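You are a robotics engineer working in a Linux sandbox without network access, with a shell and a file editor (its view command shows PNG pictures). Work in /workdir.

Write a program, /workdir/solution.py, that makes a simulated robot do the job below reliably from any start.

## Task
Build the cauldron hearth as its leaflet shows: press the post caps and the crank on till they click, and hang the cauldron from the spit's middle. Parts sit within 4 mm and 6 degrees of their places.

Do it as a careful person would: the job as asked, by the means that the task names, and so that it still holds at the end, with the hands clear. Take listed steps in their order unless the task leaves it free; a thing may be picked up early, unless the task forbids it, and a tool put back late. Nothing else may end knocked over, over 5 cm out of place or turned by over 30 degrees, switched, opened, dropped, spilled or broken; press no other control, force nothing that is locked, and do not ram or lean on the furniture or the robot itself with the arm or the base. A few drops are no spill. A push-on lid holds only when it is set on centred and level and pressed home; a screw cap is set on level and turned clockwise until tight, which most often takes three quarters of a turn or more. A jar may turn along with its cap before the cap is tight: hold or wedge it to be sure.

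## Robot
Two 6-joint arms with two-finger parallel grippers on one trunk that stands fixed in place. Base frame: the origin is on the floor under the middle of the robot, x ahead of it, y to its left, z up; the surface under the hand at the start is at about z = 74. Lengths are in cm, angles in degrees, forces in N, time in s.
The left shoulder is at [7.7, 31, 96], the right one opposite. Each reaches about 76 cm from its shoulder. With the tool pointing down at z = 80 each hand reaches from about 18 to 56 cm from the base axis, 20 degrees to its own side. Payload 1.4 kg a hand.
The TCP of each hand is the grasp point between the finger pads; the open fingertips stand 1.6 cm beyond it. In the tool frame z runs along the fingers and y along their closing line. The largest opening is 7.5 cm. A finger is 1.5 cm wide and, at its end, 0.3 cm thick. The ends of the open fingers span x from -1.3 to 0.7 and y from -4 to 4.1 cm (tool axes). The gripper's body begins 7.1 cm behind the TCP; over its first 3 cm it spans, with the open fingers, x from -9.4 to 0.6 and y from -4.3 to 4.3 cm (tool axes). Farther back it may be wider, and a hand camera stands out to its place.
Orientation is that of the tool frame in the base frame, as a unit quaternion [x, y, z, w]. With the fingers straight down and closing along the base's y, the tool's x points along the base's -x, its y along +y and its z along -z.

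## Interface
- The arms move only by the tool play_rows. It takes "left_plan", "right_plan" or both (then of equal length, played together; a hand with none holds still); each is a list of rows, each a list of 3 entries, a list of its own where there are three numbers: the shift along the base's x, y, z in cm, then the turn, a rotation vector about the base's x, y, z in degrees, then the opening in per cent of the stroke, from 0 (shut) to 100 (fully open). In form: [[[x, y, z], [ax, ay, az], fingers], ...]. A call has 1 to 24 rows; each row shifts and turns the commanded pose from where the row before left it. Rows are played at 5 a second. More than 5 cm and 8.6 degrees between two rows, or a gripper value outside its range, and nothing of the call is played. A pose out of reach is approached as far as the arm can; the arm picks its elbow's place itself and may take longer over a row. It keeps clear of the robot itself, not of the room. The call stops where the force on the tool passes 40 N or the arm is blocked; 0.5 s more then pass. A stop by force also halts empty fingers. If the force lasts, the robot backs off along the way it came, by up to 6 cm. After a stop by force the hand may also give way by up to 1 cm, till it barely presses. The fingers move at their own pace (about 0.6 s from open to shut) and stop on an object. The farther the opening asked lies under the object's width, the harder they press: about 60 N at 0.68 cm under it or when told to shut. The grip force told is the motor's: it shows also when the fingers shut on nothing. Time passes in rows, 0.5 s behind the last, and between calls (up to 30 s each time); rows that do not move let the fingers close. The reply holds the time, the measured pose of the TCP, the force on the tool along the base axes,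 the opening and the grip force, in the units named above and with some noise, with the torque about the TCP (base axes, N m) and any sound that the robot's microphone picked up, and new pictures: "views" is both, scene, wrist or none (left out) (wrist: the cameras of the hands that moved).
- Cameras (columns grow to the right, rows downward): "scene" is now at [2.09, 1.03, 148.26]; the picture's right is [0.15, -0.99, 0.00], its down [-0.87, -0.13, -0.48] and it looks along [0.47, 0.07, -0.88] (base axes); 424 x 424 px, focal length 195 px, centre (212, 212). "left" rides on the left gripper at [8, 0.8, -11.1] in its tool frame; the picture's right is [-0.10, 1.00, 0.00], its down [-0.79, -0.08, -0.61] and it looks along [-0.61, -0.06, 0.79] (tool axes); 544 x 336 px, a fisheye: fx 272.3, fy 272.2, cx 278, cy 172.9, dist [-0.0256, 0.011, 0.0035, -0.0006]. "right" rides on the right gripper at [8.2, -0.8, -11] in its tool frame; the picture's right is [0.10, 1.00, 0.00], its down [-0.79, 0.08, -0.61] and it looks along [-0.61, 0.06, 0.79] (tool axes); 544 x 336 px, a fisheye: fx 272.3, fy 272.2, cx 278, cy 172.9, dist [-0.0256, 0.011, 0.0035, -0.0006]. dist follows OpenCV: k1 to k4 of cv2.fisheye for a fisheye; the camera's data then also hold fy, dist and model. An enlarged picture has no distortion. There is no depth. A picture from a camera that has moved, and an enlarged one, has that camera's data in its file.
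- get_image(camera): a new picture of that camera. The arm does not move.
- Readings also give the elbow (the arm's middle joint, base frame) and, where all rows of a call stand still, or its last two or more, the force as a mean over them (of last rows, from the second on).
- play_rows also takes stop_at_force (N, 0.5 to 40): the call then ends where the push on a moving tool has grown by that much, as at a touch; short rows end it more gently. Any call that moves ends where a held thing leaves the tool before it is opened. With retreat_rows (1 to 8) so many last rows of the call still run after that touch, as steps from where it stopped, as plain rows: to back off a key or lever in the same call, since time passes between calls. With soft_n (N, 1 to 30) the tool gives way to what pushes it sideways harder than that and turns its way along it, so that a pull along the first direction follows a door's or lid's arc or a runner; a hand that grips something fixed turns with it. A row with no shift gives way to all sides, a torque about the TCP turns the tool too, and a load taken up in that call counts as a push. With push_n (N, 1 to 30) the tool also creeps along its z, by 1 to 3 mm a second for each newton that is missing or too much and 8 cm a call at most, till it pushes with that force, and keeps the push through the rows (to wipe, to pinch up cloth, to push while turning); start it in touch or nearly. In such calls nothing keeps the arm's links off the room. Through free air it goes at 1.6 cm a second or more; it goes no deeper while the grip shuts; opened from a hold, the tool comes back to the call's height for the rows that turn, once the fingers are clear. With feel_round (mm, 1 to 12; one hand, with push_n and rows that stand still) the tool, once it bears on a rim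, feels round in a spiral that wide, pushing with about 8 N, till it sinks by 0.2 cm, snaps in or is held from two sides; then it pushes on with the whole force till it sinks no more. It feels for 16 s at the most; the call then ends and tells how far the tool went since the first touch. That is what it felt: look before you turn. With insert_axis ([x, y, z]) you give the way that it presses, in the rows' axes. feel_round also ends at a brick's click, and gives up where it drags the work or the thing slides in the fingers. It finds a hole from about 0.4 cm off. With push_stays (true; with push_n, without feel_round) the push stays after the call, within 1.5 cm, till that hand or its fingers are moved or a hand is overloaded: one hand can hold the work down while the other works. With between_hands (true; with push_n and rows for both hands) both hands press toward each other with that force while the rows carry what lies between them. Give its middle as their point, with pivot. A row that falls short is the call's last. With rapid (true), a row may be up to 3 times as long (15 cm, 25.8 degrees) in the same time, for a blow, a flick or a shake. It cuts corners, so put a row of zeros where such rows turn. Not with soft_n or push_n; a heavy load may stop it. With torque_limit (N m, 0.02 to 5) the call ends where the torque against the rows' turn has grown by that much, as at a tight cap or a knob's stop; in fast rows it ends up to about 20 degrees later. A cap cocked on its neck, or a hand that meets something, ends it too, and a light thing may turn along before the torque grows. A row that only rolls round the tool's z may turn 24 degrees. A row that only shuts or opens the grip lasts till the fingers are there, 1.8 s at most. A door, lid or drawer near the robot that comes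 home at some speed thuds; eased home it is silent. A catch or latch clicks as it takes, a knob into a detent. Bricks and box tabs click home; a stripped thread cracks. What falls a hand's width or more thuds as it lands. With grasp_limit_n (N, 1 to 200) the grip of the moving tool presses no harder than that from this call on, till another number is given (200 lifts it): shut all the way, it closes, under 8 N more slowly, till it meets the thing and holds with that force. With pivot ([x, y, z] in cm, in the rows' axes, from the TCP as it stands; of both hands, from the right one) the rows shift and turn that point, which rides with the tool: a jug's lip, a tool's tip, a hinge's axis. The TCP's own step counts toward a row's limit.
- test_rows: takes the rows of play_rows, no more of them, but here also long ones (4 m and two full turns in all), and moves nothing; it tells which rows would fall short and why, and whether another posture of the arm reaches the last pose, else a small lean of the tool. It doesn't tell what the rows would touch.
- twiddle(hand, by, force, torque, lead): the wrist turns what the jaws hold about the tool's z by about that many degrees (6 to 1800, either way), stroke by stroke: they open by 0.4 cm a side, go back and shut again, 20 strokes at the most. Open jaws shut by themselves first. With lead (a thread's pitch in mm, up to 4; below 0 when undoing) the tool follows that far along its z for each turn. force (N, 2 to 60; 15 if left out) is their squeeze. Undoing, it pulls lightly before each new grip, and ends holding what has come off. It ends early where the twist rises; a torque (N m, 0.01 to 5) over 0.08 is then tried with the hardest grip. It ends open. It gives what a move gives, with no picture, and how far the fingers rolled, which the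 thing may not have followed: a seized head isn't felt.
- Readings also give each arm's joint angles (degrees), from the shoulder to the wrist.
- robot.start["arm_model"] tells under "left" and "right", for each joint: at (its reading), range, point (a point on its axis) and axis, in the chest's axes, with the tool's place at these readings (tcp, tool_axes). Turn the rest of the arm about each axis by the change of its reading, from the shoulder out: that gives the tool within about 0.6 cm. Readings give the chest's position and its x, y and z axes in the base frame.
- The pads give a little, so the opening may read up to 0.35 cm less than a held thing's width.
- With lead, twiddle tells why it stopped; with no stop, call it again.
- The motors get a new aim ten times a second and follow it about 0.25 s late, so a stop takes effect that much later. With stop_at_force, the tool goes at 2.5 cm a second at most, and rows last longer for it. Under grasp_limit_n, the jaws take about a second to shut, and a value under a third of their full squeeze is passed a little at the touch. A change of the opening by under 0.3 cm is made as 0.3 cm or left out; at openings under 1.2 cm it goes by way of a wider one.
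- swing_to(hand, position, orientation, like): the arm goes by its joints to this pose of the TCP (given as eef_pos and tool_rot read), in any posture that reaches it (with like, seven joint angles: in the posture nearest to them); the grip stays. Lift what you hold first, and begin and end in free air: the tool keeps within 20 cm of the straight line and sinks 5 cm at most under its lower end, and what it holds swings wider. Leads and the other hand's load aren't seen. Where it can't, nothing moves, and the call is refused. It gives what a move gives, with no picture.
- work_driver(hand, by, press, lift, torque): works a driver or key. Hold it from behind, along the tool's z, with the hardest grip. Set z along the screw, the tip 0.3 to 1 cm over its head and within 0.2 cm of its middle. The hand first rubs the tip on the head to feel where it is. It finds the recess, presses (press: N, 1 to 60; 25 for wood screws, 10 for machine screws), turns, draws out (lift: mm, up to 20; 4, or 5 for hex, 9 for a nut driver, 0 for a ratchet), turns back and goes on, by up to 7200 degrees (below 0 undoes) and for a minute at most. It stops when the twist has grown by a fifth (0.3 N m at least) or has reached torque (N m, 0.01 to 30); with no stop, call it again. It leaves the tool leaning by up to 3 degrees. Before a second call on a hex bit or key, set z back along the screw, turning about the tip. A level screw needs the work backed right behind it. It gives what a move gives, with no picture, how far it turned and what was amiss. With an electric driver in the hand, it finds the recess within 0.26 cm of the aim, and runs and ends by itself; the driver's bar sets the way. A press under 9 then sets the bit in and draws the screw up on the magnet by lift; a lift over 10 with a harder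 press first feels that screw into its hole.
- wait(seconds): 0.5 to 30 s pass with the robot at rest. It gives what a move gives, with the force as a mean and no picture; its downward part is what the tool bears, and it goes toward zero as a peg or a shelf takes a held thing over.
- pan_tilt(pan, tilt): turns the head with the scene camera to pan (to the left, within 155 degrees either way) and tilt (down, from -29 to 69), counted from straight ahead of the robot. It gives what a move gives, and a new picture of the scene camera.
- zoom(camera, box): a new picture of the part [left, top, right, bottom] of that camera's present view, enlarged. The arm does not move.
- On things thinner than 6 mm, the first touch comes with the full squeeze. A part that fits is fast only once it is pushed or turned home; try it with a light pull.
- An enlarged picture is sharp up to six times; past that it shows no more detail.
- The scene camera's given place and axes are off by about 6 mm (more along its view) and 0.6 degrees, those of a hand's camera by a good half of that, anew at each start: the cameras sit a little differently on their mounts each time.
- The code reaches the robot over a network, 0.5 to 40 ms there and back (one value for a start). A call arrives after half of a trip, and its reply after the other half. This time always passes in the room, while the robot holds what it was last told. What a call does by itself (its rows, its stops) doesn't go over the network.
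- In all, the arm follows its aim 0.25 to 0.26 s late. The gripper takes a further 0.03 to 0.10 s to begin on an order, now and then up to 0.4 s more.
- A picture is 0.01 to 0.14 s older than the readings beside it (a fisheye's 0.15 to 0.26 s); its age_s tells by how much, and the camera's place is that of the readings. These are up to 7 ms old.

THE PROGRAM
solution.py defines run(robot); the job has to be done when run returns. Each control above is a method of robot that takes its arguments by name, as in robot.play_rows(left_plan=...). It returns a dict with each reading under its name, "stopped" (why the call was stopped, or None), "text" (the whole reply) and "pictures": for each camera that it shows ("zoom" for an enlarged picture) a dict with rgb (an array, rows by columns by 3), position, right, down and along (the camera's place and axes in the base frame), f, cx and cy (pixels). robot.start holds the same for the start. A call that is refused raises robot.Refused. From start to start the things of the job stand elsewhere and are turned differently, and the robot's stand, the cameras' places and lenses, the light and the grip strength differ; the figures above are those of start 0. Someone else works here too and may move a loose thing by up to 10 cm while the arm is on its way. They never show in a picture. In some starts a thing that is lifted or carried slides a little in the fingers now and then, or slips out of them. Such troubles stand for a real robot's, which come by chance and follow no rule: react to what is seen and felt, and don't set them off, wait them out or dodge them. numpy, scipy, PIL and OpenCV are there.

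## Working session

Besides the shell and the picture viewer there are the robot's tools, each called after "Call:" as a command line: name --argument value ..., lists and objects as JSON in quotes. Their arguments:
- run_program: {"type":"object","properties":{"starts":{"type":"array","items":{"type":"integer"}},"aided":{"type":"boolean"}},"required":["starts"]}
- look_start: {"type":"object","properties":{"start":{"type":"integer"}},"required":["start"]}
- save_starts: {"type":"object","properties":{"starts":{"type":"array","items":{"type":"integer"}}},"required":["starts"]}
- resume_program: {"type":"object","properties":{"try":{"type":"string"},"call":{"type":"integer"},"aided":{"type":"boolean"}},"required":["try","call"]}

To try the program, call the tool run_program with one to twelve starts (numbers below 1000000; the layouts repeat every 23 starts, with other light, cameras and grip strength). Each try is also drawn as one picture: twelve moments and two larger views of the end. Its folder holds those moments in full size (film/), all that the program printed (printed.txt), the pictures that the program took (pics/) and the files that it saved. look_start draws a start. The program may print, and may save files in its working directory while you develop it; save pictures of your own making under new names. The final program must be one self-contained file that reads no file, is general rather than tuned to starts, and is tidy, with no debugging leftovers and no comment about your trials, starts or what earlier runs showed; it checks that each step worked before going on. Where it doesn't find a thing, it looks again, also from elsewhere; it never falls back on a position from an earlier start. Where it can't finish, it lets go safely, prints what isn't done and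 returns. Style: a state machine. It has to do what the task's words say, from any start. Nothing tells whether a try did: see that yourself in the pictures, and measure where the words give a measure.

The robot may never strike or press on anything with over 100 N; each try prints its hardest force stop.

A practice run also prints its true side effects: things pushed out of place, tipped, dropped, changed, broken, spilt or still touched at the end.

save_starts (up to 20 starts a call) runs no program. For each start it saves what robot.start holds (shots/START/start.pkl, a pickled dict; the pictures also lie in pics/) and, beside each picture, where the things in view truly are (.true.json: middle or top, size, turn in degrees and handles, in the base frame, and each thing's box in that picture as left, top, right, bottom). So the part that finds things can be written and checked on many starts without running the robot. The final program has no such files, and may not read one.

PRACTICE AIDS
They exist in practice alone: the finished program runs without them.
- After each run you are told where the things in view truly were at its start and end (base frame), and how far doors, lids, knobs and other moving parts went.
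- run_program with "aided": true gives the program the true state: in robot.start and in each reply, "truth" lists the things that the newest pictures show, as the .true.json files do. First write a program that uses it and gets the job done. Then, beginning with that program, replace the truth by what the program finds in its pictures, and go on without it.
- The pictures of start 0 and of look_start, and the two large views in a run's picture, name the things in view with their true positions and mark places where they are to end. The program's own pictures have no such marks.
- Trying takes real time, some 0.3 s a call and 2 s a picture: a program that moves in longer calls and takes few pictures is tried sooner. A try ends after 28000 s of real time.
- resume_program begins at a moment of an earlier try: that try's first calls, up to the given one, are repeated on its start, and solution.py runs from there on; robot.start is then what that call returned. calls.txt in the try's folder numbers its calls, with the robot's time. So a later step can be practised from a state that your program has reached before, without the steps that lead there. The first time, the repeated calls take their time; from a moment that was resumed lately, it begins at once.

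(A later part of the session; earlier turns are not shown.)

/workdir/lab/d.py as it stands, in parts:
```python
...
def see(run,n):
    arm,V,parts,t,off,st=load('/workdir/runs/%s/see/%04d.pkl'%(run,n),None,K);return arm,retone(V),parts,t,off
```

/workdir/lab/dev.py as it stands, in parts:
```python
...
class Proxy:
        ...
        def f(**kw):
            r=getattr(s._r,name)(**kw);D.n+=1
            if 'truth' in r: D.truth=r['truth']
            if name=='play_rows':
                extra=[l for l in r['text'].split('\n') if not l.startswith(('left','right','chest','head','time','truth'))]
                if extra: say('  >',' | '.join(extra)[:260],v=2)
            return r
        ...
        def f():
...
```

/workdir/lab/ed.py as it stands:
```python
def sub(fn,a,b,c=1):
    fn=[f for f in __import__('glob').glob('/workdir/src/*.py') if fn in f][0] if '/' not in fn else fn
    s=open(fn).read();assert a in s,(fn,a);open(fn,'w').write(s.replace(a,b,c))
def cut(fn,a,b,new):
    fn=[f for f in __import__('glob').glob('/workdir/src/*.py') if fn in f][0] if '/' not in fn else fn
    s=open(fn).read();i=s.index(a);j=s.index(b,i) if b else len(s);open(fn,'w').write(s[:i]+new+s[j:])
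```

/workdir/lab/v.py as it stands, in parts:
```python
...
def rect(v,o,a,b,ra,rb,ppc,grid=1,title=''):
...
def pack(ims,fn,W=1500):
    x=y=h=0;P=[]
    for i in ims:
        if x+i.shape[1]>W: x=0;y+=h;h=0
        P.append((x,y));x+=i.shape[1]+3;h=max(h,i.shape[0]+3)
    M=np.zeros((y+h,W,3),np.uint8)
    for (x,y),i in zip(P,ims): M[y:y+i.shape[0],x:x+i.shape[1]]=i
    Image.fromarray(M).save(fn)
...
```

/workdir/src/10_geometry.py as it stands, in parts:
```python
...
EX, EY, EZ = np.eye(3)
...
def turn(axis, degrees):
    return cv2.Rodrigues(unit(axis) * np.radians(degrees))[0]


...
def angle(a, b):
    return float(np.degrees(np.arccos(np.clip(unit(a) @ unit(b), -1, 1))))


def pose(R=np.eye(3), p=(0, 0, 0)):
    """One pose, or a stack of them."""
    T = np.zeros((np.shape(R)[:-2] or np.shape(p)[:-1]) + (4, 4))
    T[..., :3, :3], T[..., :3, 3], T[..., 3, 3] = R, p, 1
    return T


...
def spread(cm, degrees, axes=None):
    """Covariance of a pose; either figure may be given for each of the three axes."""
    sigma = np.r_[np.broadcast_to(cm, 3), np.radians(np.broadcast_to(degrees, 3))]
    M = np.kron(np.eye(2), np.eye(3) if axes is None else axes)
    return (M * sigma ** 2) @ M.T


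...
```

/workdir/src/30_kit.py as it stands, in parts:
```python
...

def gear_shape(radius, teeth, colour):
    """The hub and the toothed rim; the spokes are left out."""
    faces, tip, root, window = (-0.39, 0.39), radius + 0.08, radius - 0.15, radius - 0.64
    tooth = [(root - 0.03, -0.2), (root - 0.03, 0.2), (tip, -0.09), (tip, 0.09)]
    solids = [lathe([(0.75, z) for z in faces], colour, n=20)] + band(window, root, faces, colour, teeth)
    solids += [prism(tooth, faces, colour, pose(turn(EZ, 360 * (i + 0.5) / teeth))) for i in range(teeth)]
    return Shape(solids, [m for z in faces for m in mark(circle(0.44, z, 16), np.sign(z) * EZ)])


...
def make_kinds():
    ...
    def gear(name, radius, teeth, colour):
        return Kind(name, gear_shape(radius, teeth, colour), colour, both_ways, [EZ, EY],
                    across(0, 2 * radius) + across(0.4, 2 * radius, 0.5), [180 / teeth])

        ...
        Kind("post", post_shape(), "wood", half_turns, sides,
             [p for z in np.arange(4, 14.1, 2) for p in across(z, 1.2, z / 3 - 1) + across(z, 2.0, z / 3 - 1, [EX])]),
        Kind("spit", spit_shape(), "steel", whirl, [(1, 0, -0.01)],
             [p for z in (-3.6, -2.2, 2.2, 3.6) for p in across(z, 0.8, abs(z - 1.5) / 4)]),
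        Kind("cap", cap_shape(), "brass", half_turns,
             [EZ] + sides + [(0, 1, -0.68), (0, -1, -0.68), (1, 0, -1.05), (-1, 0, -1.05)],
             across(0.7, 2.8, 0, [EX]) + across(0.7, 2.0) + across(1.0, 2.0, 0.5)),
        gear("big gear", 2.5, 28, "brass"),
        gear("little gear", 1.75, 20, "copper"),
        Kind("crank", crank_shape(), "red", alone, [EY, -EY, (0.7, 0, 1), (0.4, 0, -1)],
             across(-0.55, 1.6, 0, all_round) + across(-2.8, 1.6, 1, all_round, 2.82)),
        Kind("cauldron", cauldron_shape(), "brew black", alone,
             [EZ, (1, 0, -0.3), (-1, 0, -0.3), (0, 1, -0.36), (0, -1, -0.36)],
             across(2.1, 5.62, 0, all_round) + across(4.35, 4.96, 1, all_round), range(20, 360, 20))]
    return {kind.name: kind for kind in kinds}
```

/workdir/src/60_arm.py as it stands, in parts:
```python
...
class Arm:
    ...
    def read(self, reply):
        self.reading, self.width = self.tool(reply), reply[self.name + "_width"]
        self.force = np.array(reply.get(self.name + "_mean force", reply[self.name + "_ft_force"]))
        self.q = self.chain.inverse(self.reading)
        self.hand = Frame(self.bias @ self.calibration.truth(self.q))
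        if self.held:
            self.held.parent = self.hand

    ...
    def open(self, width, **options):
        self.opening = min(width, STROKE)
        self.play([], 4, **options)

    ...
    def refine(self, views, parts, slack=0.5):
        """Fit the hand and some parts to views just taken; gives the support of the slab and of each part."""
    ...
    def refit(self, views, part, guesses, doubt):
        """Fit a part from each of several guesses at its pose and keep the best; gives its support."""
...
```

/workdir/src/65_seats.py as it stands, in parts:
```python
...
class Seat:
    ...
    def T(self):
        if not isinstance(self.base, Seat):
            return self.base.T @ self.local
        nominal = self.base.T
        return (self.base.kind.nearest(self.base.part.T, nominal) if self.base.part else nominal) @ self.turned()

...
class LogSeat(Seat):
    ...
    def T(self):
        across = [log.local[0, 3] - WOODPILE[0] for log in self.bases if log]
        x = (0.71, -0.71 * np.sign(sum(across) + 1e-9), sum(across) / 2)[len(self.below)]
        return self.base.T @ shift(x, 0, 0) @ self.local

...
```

View /tmp/o.png

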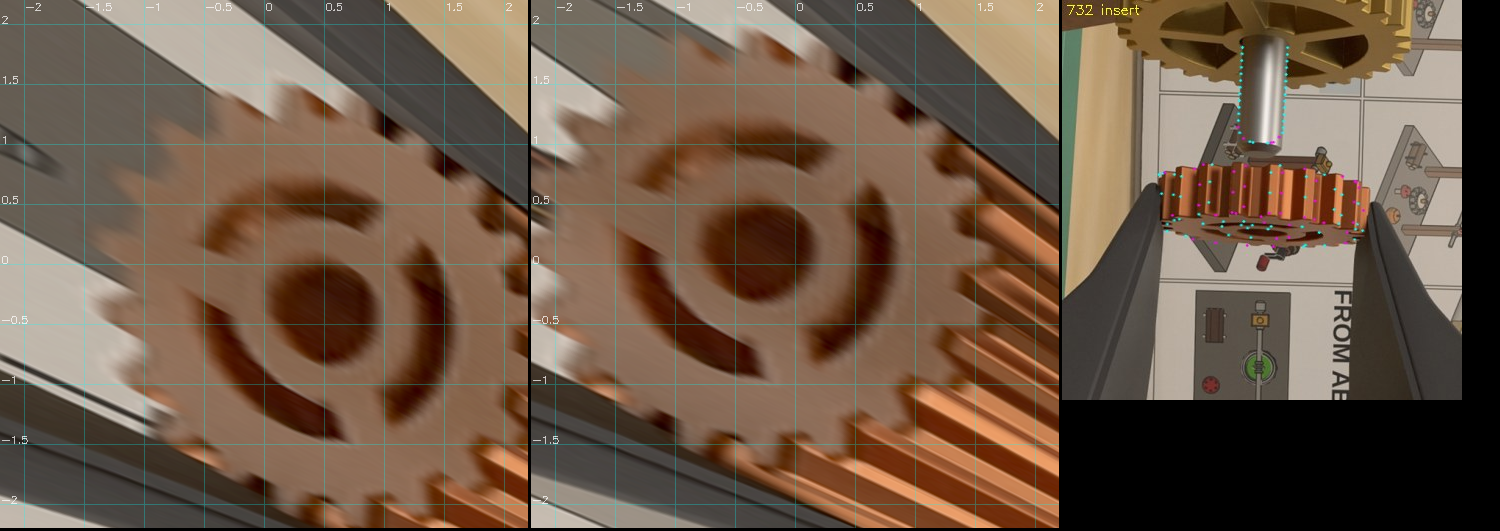

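```bash
cd /workdir; f=runs/026_start3/full.txt; awk '$1>975 && $1<1012' $f | grep -v " - " | cut -c1-125; cat > /tmp/a.py <<'E'
exec(open('/workdir/lab/d.py').read())
ims=[]
for n in sorted(int(f[-8:-4]) for f in glob.glob('/workdir/runs/026_start3/see/099*'))[:2]:
    arm,V,parts,t,off=see('026_start3',n);arm.refine(V,parts);c=np.array(t['centre'])-off
    ims+=[rect(V[-1],c+(0,y,0),(-1,0,0),(0,0,-1),(-2.2,2.2),(-2.2,2.2),150,.5) for y in (-0.4,)]
pack(ims,'/tmp/o.png')
E
python3 /tmp/a.py
```

```text
976 see little gear [0.79 0.79] h 0.09 p 0.10 0.6 e [-0.11 0. -0.44] tilt 1.9/0 ray 2.5%
978 see little gear [0.82 0.79] h 0.09 p 0.06 0.1 e [-0.09 -0.06 -0.43] tilt 2.0/0 ray 2.5%
985 see little gear [0.89 0.78] h 0.06 p 0.11 0.8 e [-0.12 -0. -0.31] tilt 2.3/0 ray 2.1%
989 see little gear [0. 0.78 0.9] h 0.05 p 0.07 0.6 e [-0.1 0.13 0.12] tilt 89.7/91 ray 1.1%
990 at [-0.19 -3.35 0.08] [0.1 0. 0.] F [-0.9 -0.7 0.6] w 3.44
991 see little gear [0. 0.79 0.74] h 0.08 p 0.01 0.1 e [-0.09 0.25 0.12] tilt 89.8/91 ray 1.9%
992 at [-0.02 -2.7 -0.1] [0. 0. 0.] F [-0.7 -0.2 -0.5] w 3.44
993 at [0.06 -2.69 0.07] [0.2 0. -0.] F [0.2 -0.4 -0.5] w 3.44
994 at [-0.02 -2.62 0.08] [-0. 0. 0.] F [0. -0.2 -1.2] w 3.44
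995 at [0.04 -2.69 0.07] [-0.1 -0. -0.] F [-0. -0.3 0.2] w 3.44
996 at [-0.04 -2.6 0.02] [0.1 0. -0.] F [-0.4 -0.9 0.6] w 3.44
997 see little gear [0. 0.8 0.78] h 0.04 p 0.01 0.2 e [-0.09 0.27 0.05] tilt 89.7/91 ray 1.9%
998 at [-0.07 -2.45 -0.1] [-0.1 0. 0.1] F [-0.5 -0.6 -0.3] w 3.44
999 at [-0.09 -2.39 -0.08] [-0.1 0. 0.1] F [-0.4 -0.1 -0.2] w 3.44
1000 at [0.07 -2.31 0.04] [-0.1 0. 0.1] F [-0.5 -0.5 0.] w 3.44
1001 at [0.09 -2.35 0.04] [-0.1 0. 0.1] F [0.3 0.2 -0.] w 3.44
1002 at [0.07 -2.31 0.05] [-0.1 0. 0.1] F [0.6 -0.1 -0.3] w 3.44
1003 at [-0.03 -0.31 -0.01] [0.2 0. 0.2] F [-0.9 -0.3 -0.] w 3.44
1004 at [-0.2 0.32 -0.03] [0.3 0. 0.5] F [-0.4 -0.5 -0.2] w 3.44
1005 at [-0.13 1.05 0.01] [0.4 0. 0.1] F [0. -1. -0.4] w 3.44
1006 at [0.12 0.55 0.07] [0.5 -0. -0.2] F [0.4 -0.1 -0.9] w 3.44
1007 at [0.12 0.56 0.05] [0.7 -0. -0.3] F [-0.4 -0.1 0.3] w 3.44
1010 see little gear [0. 0.81 0.75] h 0.04 p 0.04 0.3 e [-0.08 0.51 0.15] tilt 89.3/90 ray 3.0%
1010 miss [-0.48 0.11 0.55]
1010 placed little gear miss [-0.48 0.11 0.55] true off [-0. -0. -0.1] 578s
1010 plan crank right w 1.60 pad [2.8 -0.3 -2.9] z [0. 0.3 -0.9] off 3.00
```

View /tmp/o.png

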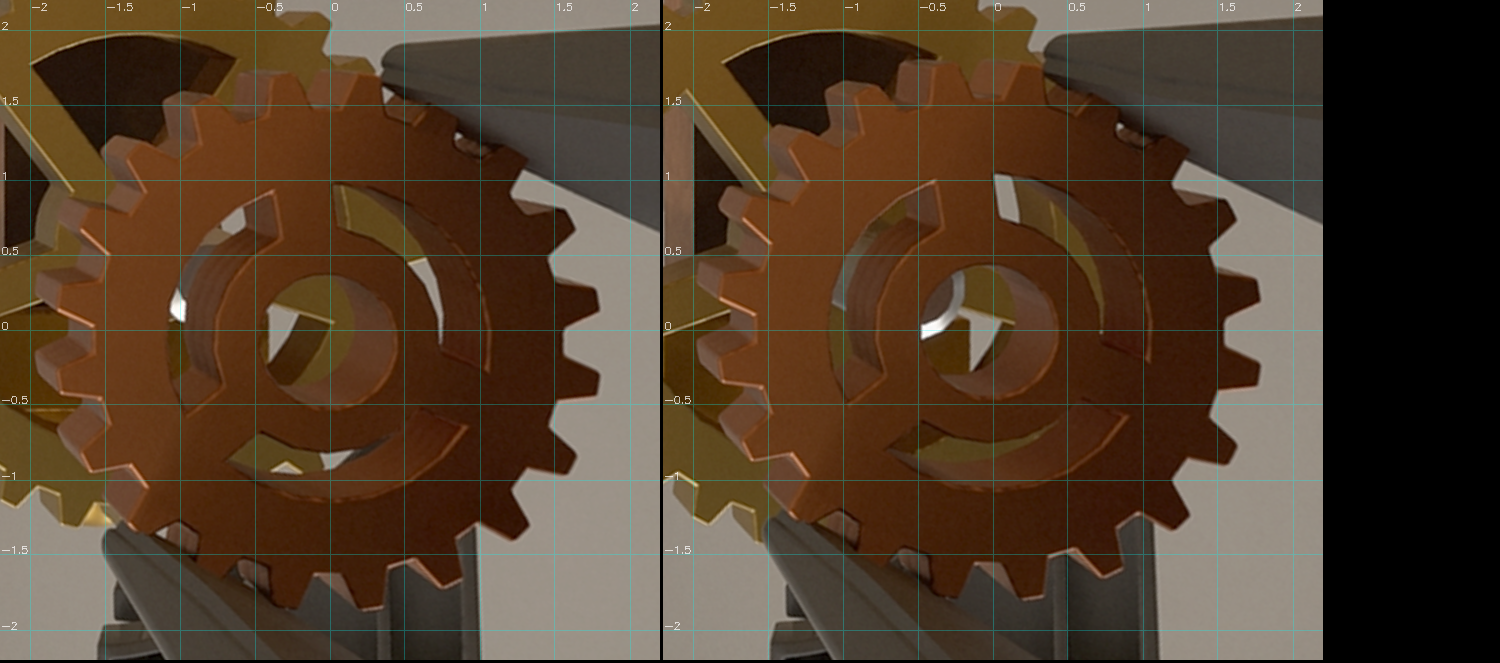

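```bash
cd /workdir; python3 - <<'E'
exec(open('lab/ed.py').read())
sub('30_kit','def gear_shape(radius, teeth, colour):','def gear_shape(tip, teeth, colour):')
sub('30_kit','faces, tip, root, window = (-0.39, 0.39), radius + 0.08, radius - 0.15, radius - 0.64','faces, root, window = (-0.39, 0.39), tip - 0.25, tip - 0.73')
sub('30_kit','[(root - 0.03, -0.2), (root - 0.03, 0.2), (tip, -0.09), (tip, 0.09)]','[(root - 0.03, -0.18), (root - 0.03, 0.18), (tip, -0.075), (tip, 0.075)]')
sub('30_kit','gear_shape(radius, teeth, colour), colour','gear_shape(radius + 0.08, teeth, colour), colour')
sub('30_kit','1.75, 20, "copper"','1.72, 20, "copper"')
E
cat > /tmp/a.py <<'E'
exec(open('/workdir/lab/d.py').read())
for run,ns in (('025_start3',(524,532,535,537)),('026_start3',(668,672,676,692,694,701,703,705,711,726,732,749,754,976,985,991,997))):
  for n in ns:
    arm,V,parts,t,off=see(run,n);p=parts[0];p.doubt=spread(.2,3)
    arm.refit(V,p,[p.T@pose(turn(EZ,a)) for a in (0,4.5,9,13.5)],p.doubt);r=arm.refine(V,parts);e=p.middle+off-t['centre'];ray=p.middle-V[0].camera.T[:3,3]
    print(n,p.kind.name,'%s %s %.1f slant %.0f'%(np.array(r),e,100*e@ray/(ray@ray),angle(ray,p.T[:3,2])))
E
python3 /tmp/a.py
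```

```text
524 big gear [0.   0.85] [-0.09 -0.06  0.09] -0.6 slant 55
532 big gear [0.92 0.82] [-0.09 -0.08  0.07] -0.6 slant 47
535 big gear [0.9  0.85 0.94] [-0.09 -0.09  0.1 ] -1.0 slant 48
537 big gear [0.83 0.85 0.91] [-0.03 -0.02  0.06] -0.4 slant 48
668 big gear [0.98 0.81] [ 0.02 -0.01  0.06] -0.4 slant 172
672 big gear [0.93 0.85 0.67] [-0.04 -0.07  0.06] -0.5 slant 170
676 big gear [0.93 0.85 0.64] [ 0.01 -0.04 -0.01] -0.3 slant 171
692 little gear [0.   0.91] [-0.06 -0.14 -0.06] 0.1 slant 75
694 little gear [0.  0.9] [-0.16  0.09 -0.08] 0.5 slant 76
701 little gear [0.   0.92] [-0.05 -0.12  0.04] -0.4 slant 80
703 little gear [0.   0.93 0.94] [-0.06  0.05  0.12] -0.7 slant 80
705 little gear [0.   0.92 0.97] [-0.03  0.05  0.05] -0.3 slant 80
711 little gear [0.   0.91 0.91] [ 0.08 -0.13  0.01] 0.3 slant 80
726 little gear [0.   0.92 0.84] [ 0.13 -0.18 -0.06] 0.8 slant 80
732 little gear [0.  0.9 0.9] [ 0.11 -0.04 -0.01] 0.6 slant 80
749 little gear [0.   0.94 0.95] [ 0.03 -0.1   0.01] 0.0 slant 80
754 little gear [0.   0.9  0.93] [ 0.07  0.01 -0.08] 0.7 slant 80
976 little gear [0.79 0.86] [ 0.01 -0.04 -0.05] 0.2 slant 162
985 little gear [0.89 0.86] [-0.02 -0.04  0.  ] -0.0 slant 160
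991 little gear [0.   0.86 0.69] [ 0.01 -0.01  0.08] 0.0 slant 160
997 little gear [0.   0.86 0.82] [0.01 0.01 0.01] 0.1 slant 160
```

```bash
cd /workdir; ls; wc -l src/*; cat dev.sh
```

```text
__pycache__
dev.sh
lab
ls_starts.py
mk.sh
mont.py
o16.py
o19.py
o20.py
old
pics
runs
shots
solution.py
src
start0
v
    10 src/00_head.py
   263 src/10_geometry.py
   276 src/20_vision.py
    95 src/25_colour.py
   208 src/30_kit.py
   209 src/35_world.py
   151 src/40_kinematics.py
    53 src/45_hand.py
   122 src/50_space.py
   117 src/55_grips.py
   249 src/60_arm.py
   195 src/65_seats.py
    25 src/68_plan.py
   106 src/70_search.py
   419 src/80_job.py
  2498 total
[ctx3] Cauldron geometry: leaflet orientation needs hand-vs-pot pitch >=72 deg w/ belly grip (mirror orientation >=56) -> needs handover (camera hits table otherwise).
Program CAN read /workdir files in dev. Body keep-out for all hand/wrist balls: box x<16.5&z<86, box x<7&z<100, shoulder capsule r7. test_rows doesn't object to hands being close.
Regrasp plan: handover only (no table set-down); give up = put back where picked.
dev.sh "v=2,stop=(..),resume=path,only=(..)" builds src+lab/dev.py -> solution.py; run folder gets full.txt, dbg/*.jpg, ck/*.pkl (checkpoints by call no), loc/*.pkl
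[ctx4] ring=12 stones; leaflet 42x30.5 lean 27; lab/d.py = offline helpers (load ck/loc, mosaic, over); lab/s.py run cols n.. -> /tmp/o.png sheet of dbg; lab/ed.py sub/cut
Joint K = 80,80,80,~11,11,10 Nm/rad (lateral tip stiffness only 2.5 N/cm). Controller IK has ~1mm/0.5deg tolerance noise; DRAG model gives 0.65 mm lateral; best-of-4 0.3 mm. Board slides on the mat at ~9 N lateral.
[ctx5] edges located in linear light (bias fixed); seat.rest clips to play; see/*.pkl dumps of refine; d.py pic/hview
#!/bin/bash
# dev.sh "python dict items"  [extra.py]
cd /workdir; (cat src/*.py lab/dev.py $2; echo "CFG=dict($1)") > solution.py; python3 -m py_compile solution.py
```

```bash
cd /workdir; cat src/80_job.py
```

```text
# ---------------------------------------------------------------- the job

SQUEEZE, LEAN, HARDEST_PUSH, MOST_SETBACKS = 45, 14, 28, 8


class Job:
    """The state machine: each state is a method that returns the next one."""

    def __init__(self, robot):
        self.world = World(make_kinds())
        self.arms = [Arm(robot, self.world, name) for name in ("left", "right")]
        self.arms[0].other, self.arms[1].other = self.arms[::-1]
        self.finder = Finder(robot, self.world, self.arms)
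        self.seats = make_seats(self.world)
        self.seat, self.arm = self.seats[0], self.arms[0]
        self.part = self.anchor = None
        self.barred, self.tries = [], 0

    def run(self, state):
        while state:
            try:
                state = state()
            except Setback as setback:
                print("setback:", setback)
                self.seat.setbacks += 1
                state = self.recover if self.seat.setbacks < MOST_SETBACKS + 4 else self.report

    # -- taking stock

    def survey(self):
        if not self.finder.survey():
            raise Setback("the slab isn't to be found")
        return self.calibrate

    def calibrate(self):
        for arm in self.arms:
            arm.other.park()
            if not arm.calibrate():
                raise Setback(f"the {arm.name} hand doesn't see the slab")
        self.finder.surveyed = True
        return self.inspect

    def inspect(self):
        loose = [part for part in self.world.parts if not part.sure]
        for part in sorted(loose, key=lambda p: (not p.found, p.middle[1])):
            self.finder.find(part)
        return self.choose

    def choose(self):
        empty = [seat for seat in self.seats if not seat.part]
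        if not empty:
            return self.review
        self.seat = empty[0]
        spare = [p for p in self.world.parts if p.kind is self.seat.kind and not p.seat]
        self.part = min(spare, key=lambda p: (not p.found, np.linalg.norm(p.middle - self.seat.T[:3, 3])))
        if not self.part.sure and not self.finder.find(self.part):
            raise Setback(f"the {self.part.kind.name} isn't to be found")
        return self.check if self.seat.clicked else self.pick

    # -- taking a part

    def sight(self, arm, parts, point=None, guesses=()):
        """Measure some parts and the hand that looks at them; the first part has to be about where it is thought to be."""
        part, before = parts[0], parts[0].local
        views = [arm.look(part.middle, part.shape.radius + 1.5)]
        if point is not None and np.linalg.norm(point - part.middle) + part.shape.radius > 5:
            views.insert(0, arm.look(point, 3.5))
        if len(guesses):
            arm.refit(views, part, guesses, part.doubt)
        backing = arm.refine(views, parts)[1]
        if backing < 0.6 and part is arm.held:
            backing = arm.regain(views, before)
        for seated in parts:
            if seated.seat:
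                seated.seat.rest(seated)
        if backing < 0.4:
            part.sure = False
            raise Setback(f"the {part.kind.name} isn't where it was")

    def close_in(self, arm, part, grips, k, twin):
        """Go to a part, watching it, and shut the fingers on it."""
        grip, width = grips.poses[k, twin], grips.widths[k]
        arm.open(width + TAKE_SLACK)
        arm.travel(part.T @ grip @ shift(0, 0, -grips.stand_offs[k]))
        phases = [0, *part.kind.phases] if part.kind.round else []
        self.sight(arm, [part], guesses=[part.T @ pose(turn(EZ, a)) for a in phases])
        arm.grip = (width, grips.stand_offs[k])
        arm.glide(part.T @ grip @ shift(0, 0, -grips.stand_offs[k]), part.T @ grip @ shift(0, 0, -2))
        self.sight(arm, [part])
        arm.settle(part.T @ grip @ shift(0, 0, -1.5), within=0.15)
        arm.glide(part.T @ grip, step=0.5, stop_at_force=10)
        arm.open(0, grasp_limit_n=SQUEEZE)
        arm.play([], 3)
        if not -0.6 < arm.width - width < 0.3:
            part.sure = False
            raise Setback(f"the fingers missed the {part.kind.name}")

    def take(self, arm, grips, k, twin):
        """Grip the part; the fingers have drawn it into line with them."""
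        part, grip = self.part, grips.poses[k, twin]
        self.close_in(arm, part, grips, k, twin)
        miss = twist(inverse(arm.hand.T) @ part.T @ grip, pose()) * (1, 0, 1, 0, 1, 0)
        part.parent, part.local = arm.hand, nudge(pose(), miss) @ inverse(grip)
        part.doubt = about(spread((0.15, 0.08, 0.15), 2), part.local[:3, 3])
        arm.other.held, arm.held, arm.clicked, self.arm, self.tries = None, part, False, arm, 0

    def let_go(self, arm):
        """Open a hand that has closed in on something, and draw it back."""
        if arm.grip:
            width, stand_off = arm.grip
            arm.relax()
            if arm.held:
                arm.held.attach(self.world.slab)
                arm.held.doubt = spread(0.15, min(2.5, 8 / arm.held.shape.radius))
            arm.held = None
            arm.open(max(width + LEAVE_SLACK, arm.width + 0.4))
            arm.grip = None
            arm.glide(arm.hand.T @ shift(0, 0, -stand_off), step=0.7)

    def pick(self):
        part, seat = self.part, self.seat
        plan = plan_pick(self.arms, part, seat, self.barred)
        if plan is None:
            part.sure = False
            raise Setback(f"no grip suits the {part.kind.name}")
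        arm, k, twin = plan
        arm.other.park()
        self.barred.append(part.T @ part.kind.grips.poses[k, twin])
        self.take(arm, part.kind.grips, k, twin)
        if seat.has_entered(part) and not isinstance(seat, HookSeat):
            return self.steady if isinstance(seat, CrankSeat) else self.push
        arm.glide(shift(0, 0, 3) @ arm.hand.T, step=0.6, stop_at_force=20)
        return self.carry

    def present_grip(self):
        return Grips(self.part.kind, inverse(self.part.local)[None], np.array(self.arm.grip[:1]), np.zeros(1))

    def carry(self):
        arm, seat = self.arm, self.seat
        self.sight(arm, [self.part])
        grips = self.present_grip()
        (cost,), (seat.turn,), (twin,) = seat.costs(grips, Space(arm, alone=True))
        if cost > PASSING_COST + 4:
            takes = self.part.kind.grips
            costs = seat.costs(takes, Space(arm.other, [self.part], alone=True))[0] + takes.drawbacks
            passing = Handover(arm, grips, np.zeros(1), arm.other, takes, costs)
            if passing.cost + PASSING_COST < cost:
                return lambda: self.hand_over(passing)
            if np.isinf(cost):
                self.tries += 2
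                raise Setback(f"the {self.part.kind.name} can't be put on as it is held")
            seat.turn = seat.costs(grips, Space(arm, alone=True))[1][0]
        arm.other.park()
        arm.travel(seat.course()[-1] @ grips.poses[0, twin])
        return {HookSeat: self.hang, CrankSeat: self.steady}.get(type(seat), self.insert)

    def hand_over(self, passing):
        giver = self.arm
        giver.travel(passing.offer)
        self.sight(giver, [self.part])
        self.part.doubt = spread(0.3, 1.5)
        self.take(giver.other, passing.takes, *passing.take)
        self.let_go(giver)
        giver.park()
        return self.carry

    def steady(self):
        """The free hand takes the spit by its knob, pointing along it as nearly as it can."""
        arm, (spit,), way = self.arm.other, self.seat.bases, self.seat.way
        grips = spit.kind.grips_at([((0, 0, 9.75), EY, 1.6, 0)])
        cost = grips.costs(Space(arm, [spit]), [spit.T], TAKE_SLACK) + grips.drawbacks[:, None]
        cost += 6 * (spit.T @ grips.poses)[..., :3, 2] @ way
        if np.isinf(cost.min()):
            raise Setback("the spit's knob is out of reach")
        self.close_in(arm, spit, grips, *np.unravel_index(cost.argmin(), cost.shape))
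        self.anchor = arm.hand.T
        return self.push if self.seat.has_entered(self.part) else self.insert

    # -- putting it on

    def aim(self, short, low=None, back=0.0):
        """The hand's pose that has the part so far short of its seat, perhaps leaning toward low and set back."""
        T = self.part.kind.nearest(self.seat.short(short), self.part.T)
        if low is not None:
            tip = carry(T, self.seat.tip)
            T = pose(turn(np.cross(low, self.seat.way), LEAN), tip - back * low) @ shift(-tip) @ T
        return T @ inverse(self.part.local)

    @property
    def tip(self):
        """The point of the part that meets the seat first, in the tool frame."""
        return carry(inverse(self.arm.hand.T) @ self.part.kind.nearest(self.part.T, self.seat.T), self.seat.tip)

    def left_to_go(self):
        return float(self.seat.miss(self.part)[0])

    def engaged(self):
        return self.left_to_go() < self.seat.entry - self.seat.give

    def sight_seat(self):
        self.sight(self.arm, [self.part] + self.seat.bases, self.seat.watch()[0])

    def lows(self):
        """The sides toward which the part can lean at the opening, the best first."""
        lows = self.seat.lows @ self.seat.T[:3, :3].T
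        if not len(lows):
            return []
        hands = np.array([self.aim(self.seat.depth - 0.2, low) for low in lows])
        cost = Space(self.arm, alone=True).cost(hands, self.arm.width, 0.3)
        cost -= 2 * np.abs(unit(lows) @ self.arm.hand.T[:3, 1])
        return [lows[i] for i in np.argsort(cost) if np.isfinite(cost[i])]

    def insert(self):
        arm, seat = self.arm, self.seat
        self.sight_seat()
        lows = self.lows()[:3] or [None]
        for attempt in range(6):
            low = lows[attempt % len(lows)]
            arm.glide(self.aim(seat.depth + 1.3, low, 1))
            for short in (0.7, 0.4):
                self.sight_seat()
                arm.settle(self.aim(seat.depth + short, low, 1), self.tip, 0.1 if low is not None else 0.06, seat.way)
            if low is None:
                self.slip_in(attempt)
            else:
                self.lean_in(low)
            if self.engaged():
                return self.push
            arm.relax()
            arm.glide(shift(-seat.way) @ arm.hand.T)
            self.sight_seat()
        raise Setback(f"the {self.part.kind.name} doesn't go in")

    def slip_in(self, attempt):
        """Go straight in; if the part is held up, rub it to and fro."""
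        arm, way = self.arm, self.seat.way
        inside = self.aim(max(self.seat.depth - 0.7, 0) - self.seat.give)
        arm.bear(self.tip, (inside, 0.5 * way, 5 + int(5 * self.seat.give)))
        sides = circle(2.0, 0, 5, phase=40 * attempt)[[0, 2, 4, 1, 3]] @ turn_onto(EZ, way).T
        for side in [0 * way, *sides]:
            if not self.engaged():
                arm.bear(self.tip, (inside, way + side, 2), (inside, way, 2))

    def lean_in(self, low):
        """Dip the low edge into the opening, slide it up to the wall and stand the part upright."""
        arm, seat, way = self.arm, self.seat, self.seat.way
        side, across = unit(low), unit(np.cross(way, low))
        leaning, upright = self.aim(seat.depth, low), self.aim(seat.depth - 0.3)
        arm.bear(self.tip, (self.aim(seat.depth, low, 1), 0, 2), (self.aim(seat.depth, low, 1), 2.5 * way, 2))
        arm.bear(self.tip, *[(leaning, 2.5 * way + push * side + rub * across, 2)
                             for push, rub in ((1.5, 0), (2.5, 1), (3, -1), (3, 1), (3, -1), (3, 0))])
        arm.bear(self.tip, (upright, 3.5 * way + 1.5 * side, 8), (self.aim(seat.depth - 0.7), 2.5 * way, 3))

    def push(self):
        """Take the part down to its seat."""
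        arm, seat = self.arm, self.seat
        while self.left_to_go() > 0.6 - seat.give:
            before = self.left_to_go()
            arm.bear(self.tip, (self.aim(before - 0.5), 0.5 * seat.push * seat.way, 3))
            if before - self.left_to_go() < 0.15:
                break
        if not seat.give:
            arm.bear(self.tip, (self.aim(max(self.left_to_go() - 0.6, 0)), 0, 3))
            self.sight_seat()
        home = self.aim(max(self.left_to_go() - 0.6, -seat.give))
        arm.bear(self.tip, (home, 0, 2), (home, seat.push * seat.way, 2))
        if seat.give:
            arm.bear(self.tip, (self.aim(min(self.left_to_go() + 0.5, max(self.left_to_go(), 0))), 0, 3))
        return self.press if seat.clicks else self.release

    def press(self):
        """Push harder and harder till the part clicks, then ease off."""
        force = 2
        while force < HARDEST_PUSH and not self.arm.clicked:
            force += 2
            self.bear_on(force, force + 1)
        self.seat.clicked = self.arm.clicked
        for force in range(force - 2, -3, -3):
            self.bear_on(max(force, 0), max(force - 1, 0))
        return self.release

    def bear_on(self, force, against):
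        """Push the part along its way; a hand on the spit's knob pushes against it."""
        arm, other, way = self.arm, self.arm.other, self.seat.way
        arm.bear(self.tip, (self.aim(self.left_to_go()), force * way, 2))
        if other.grip:
            yielded = way * (twist(other.hand.T, self.anchor)[:3] @ way)
            other.bear((0, 0, 0.6), (shift(yielded) @ self.anchor, -against * way - EZ, 2))

    def swing(self):
        """Turn the crank, which is on, till it hangs down."""
        arm, part, grips = self.arm, self.part, self.part.kind.grips
        space = Space(arm, [part])
        for share in (1, 0.5, 0.25):
            arc = self.seat.arc(part, share)
            cost = np.maximum(grips.costs(space, arc, TAKE_SLACK), grips.costs(space, arc[-1:], LEAVE_SLACK))[:, 0]
            if np.isfinite(cost.min()):
                self.take(arm, grips, (cost + np.abs(grips.drawbacks - 1)).argmin(), 0)
                self.sight_seat()
                arm.glide(*[T @ inverse(part.local) for T in self.seat.arc(part, share)[1:]], step=0.6)
                return self.release
        raise Setback("the crank can't be turned")

    def hang(self):
        arm, seat = self.arm, self.seat
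        for k in range(len(seat.course()) - 1, -1, -1):
            if k > 0:
                self.sight_seat()
            arm.glide(seat.course()[k] @ inverse(self.part.local), step=0.5)
        return self.release

    def release(self):
        self.let_go(self.arm)
        if self.arm.other.grip:
            self.let_go(self.arm.other)
            self.arm.other.park()
        return self.check

    def check(self):
        seat, part = self.seat, self.part
        self.sight(self.arm, [part] + seat.bases, guesses=seat.guesses(part))
        if seat.clicks and not seat.clicked and seat.setbacks < 3:
            raise Setback(f"the {part.kind.name} hasn't clicked")
        if isinstance(seat, CrankSeat) and seat.has_entered(part):
            seat.turn, seat.clicked, self.tries = 0, True, self.tries + 1
            if seat.miss(part)[2] > 3.5:
                return self.swing
        if not seat.holds(part):
            raise Setback(f"the {part.kind.name} doesn't sit right")
        seat.rest(part)
        seat.part, part.seat, self.barred = part, seat, []
        return self.choose

    # -- setbacks and the end

    def recover(self):
        """After a setback, get the hands free of the work and see what is left to go on with."""
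        arm, part, seat = self.arm, self.part, self.seat
        self.tries += 1
        if arm.held:
            arm.play([], 3)
            if arm.width < arm.grip[0] - 0.6 or arm.width < 0.3:
                part.attach(self.world.slab)
                part.found = part.sure = False
                arm.held = None
        if arm.held and (seat.clicked or arm.clicked):
            seat.clicked = True
            return self.release
        self.let_go(arm.other)
        if not arm.held:
            self.let_go(arm)
            if not self.finder.surveyed:
                return self.survey if seat.setbacks < 3 else self.finish
            return self.choose if seat.setbacks < MOST_SETBACKS else self.finish
        arm.relax()
        short, beside, _ = seat.miss(part)
        if isinstance(seat, HookSeat):
            course = seat.course()
            k = np.argmin([part.kind.apart(T, part.T) for T in course])
            if part.kind.apart(course[k], part.T) < 1.5:
                arm.glide(*[T @ inverse(part.local) for T in course[k:]], step=0.5)
        elif short < seat.depth + 1 and beside < 1:
            arm.glide(shift((short - seat.depth - 1.5) * seat.way) @ arm.hand.T, step=0.4, stop_at_force=15)
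        return self.carry if self.tries < 2 and seat.setbacks < MOST_SETBACKS else self.set_down

    def set_down(self):
        """Lay the held part on a free spot, to take it anew or to leave it there."""
        arm, part, world, rng = self.arm, self.part, self.world, self.world.rng
        ups = part.kind.ups[rng.integers(len(part.kind.ups), size=2500)]
        R = np.array([turn(EZ, rng.uniform(0, 360)) @ turn_onto(up, EZ) for up in ups])
        spots = carry(world.slab.T, rng.uniform((-15, -30, 0), (6, 30, 0), (len(R), 3)))
        p, oddness = world.drop(part.kind, R, spots - R @ part.shape.centre)
        hands, space = pose(R, p) @ inverse(part.local), Space(arm, alone=True)
        cost = space.cost(hands, arm.width + LEAVE_SLACK, 0.2) + 100 * oddness + 30 * (world.level(spots) > SLAB_TOP - 1)
        cost += np.ptp(world.level(spots[:, None] + circle(part.shape.radius + 1, 0, 8)), axis=1) * 10
        cost += 20 * (space.tree.query(spots + BOARD_Z * EZ)[0] < part.shape.radius + 2)
        best = np.argsort(cost)[:200]
        cost[best] += space.cost(shift(0, 0, 1.5) @ hands[best], arm.width, 1.0, arm.load())
        best = best[cost[best].argmin()]
        if np.isinf(cost[best]):
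            raise Setback(f"there is no room to set the {part.kind.name} down")
        arm.other.park()
        arm.travel(shift(0, 0, 3) @ hands[best])
        arm.glide(shift(0, 0, 0.5) @ hands[best])
        arm.bear((0, 0, 0), (hands[best], -1.5 * EZ, 4))
        self.let_go(arm)
        part.found, part.sure = True, False
        return self.choose if self.seat.setbacks < MOST_SETBACKS else self.finish

    def review(self):
        """Look once more at every part; one that has left its place is put on again."""
        for self.seat in self.seats:
            seat, part = self.seat, self.seat.part
            view = self.finder.peer(part.middle, part.shape.radius + 2, 15 + part.shape.radius, part)
            arm = next(arm for arm in self.arms if arm.name == view.source)
            part.doubt = spread(0.2, 2)
            if (arm.refine([view], [part])[1] > 0.5 and seat.holds(part)) or seat.clicks:
                seat.rest(part)
            elif self.finder.find(part) and not seat.holds(part):
                seat.part = part.seat = None
                raise Setback(f"the {part.kind.name} has left its place")
            else:
                part.found = True
                seat.rest(part)
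        return self.finish

    def finish(self):
        for arm in self.arms:
            arm.park()
        return self.report

    def report(self):
        undone = [seat.kind.name for seat in self.seats if not seat.part]
        print("not done: " + ", ".join(undone) if undone else "the hearth is built")


def run(robot):
    job = Job(robot)
    job.run(job.survey)
```

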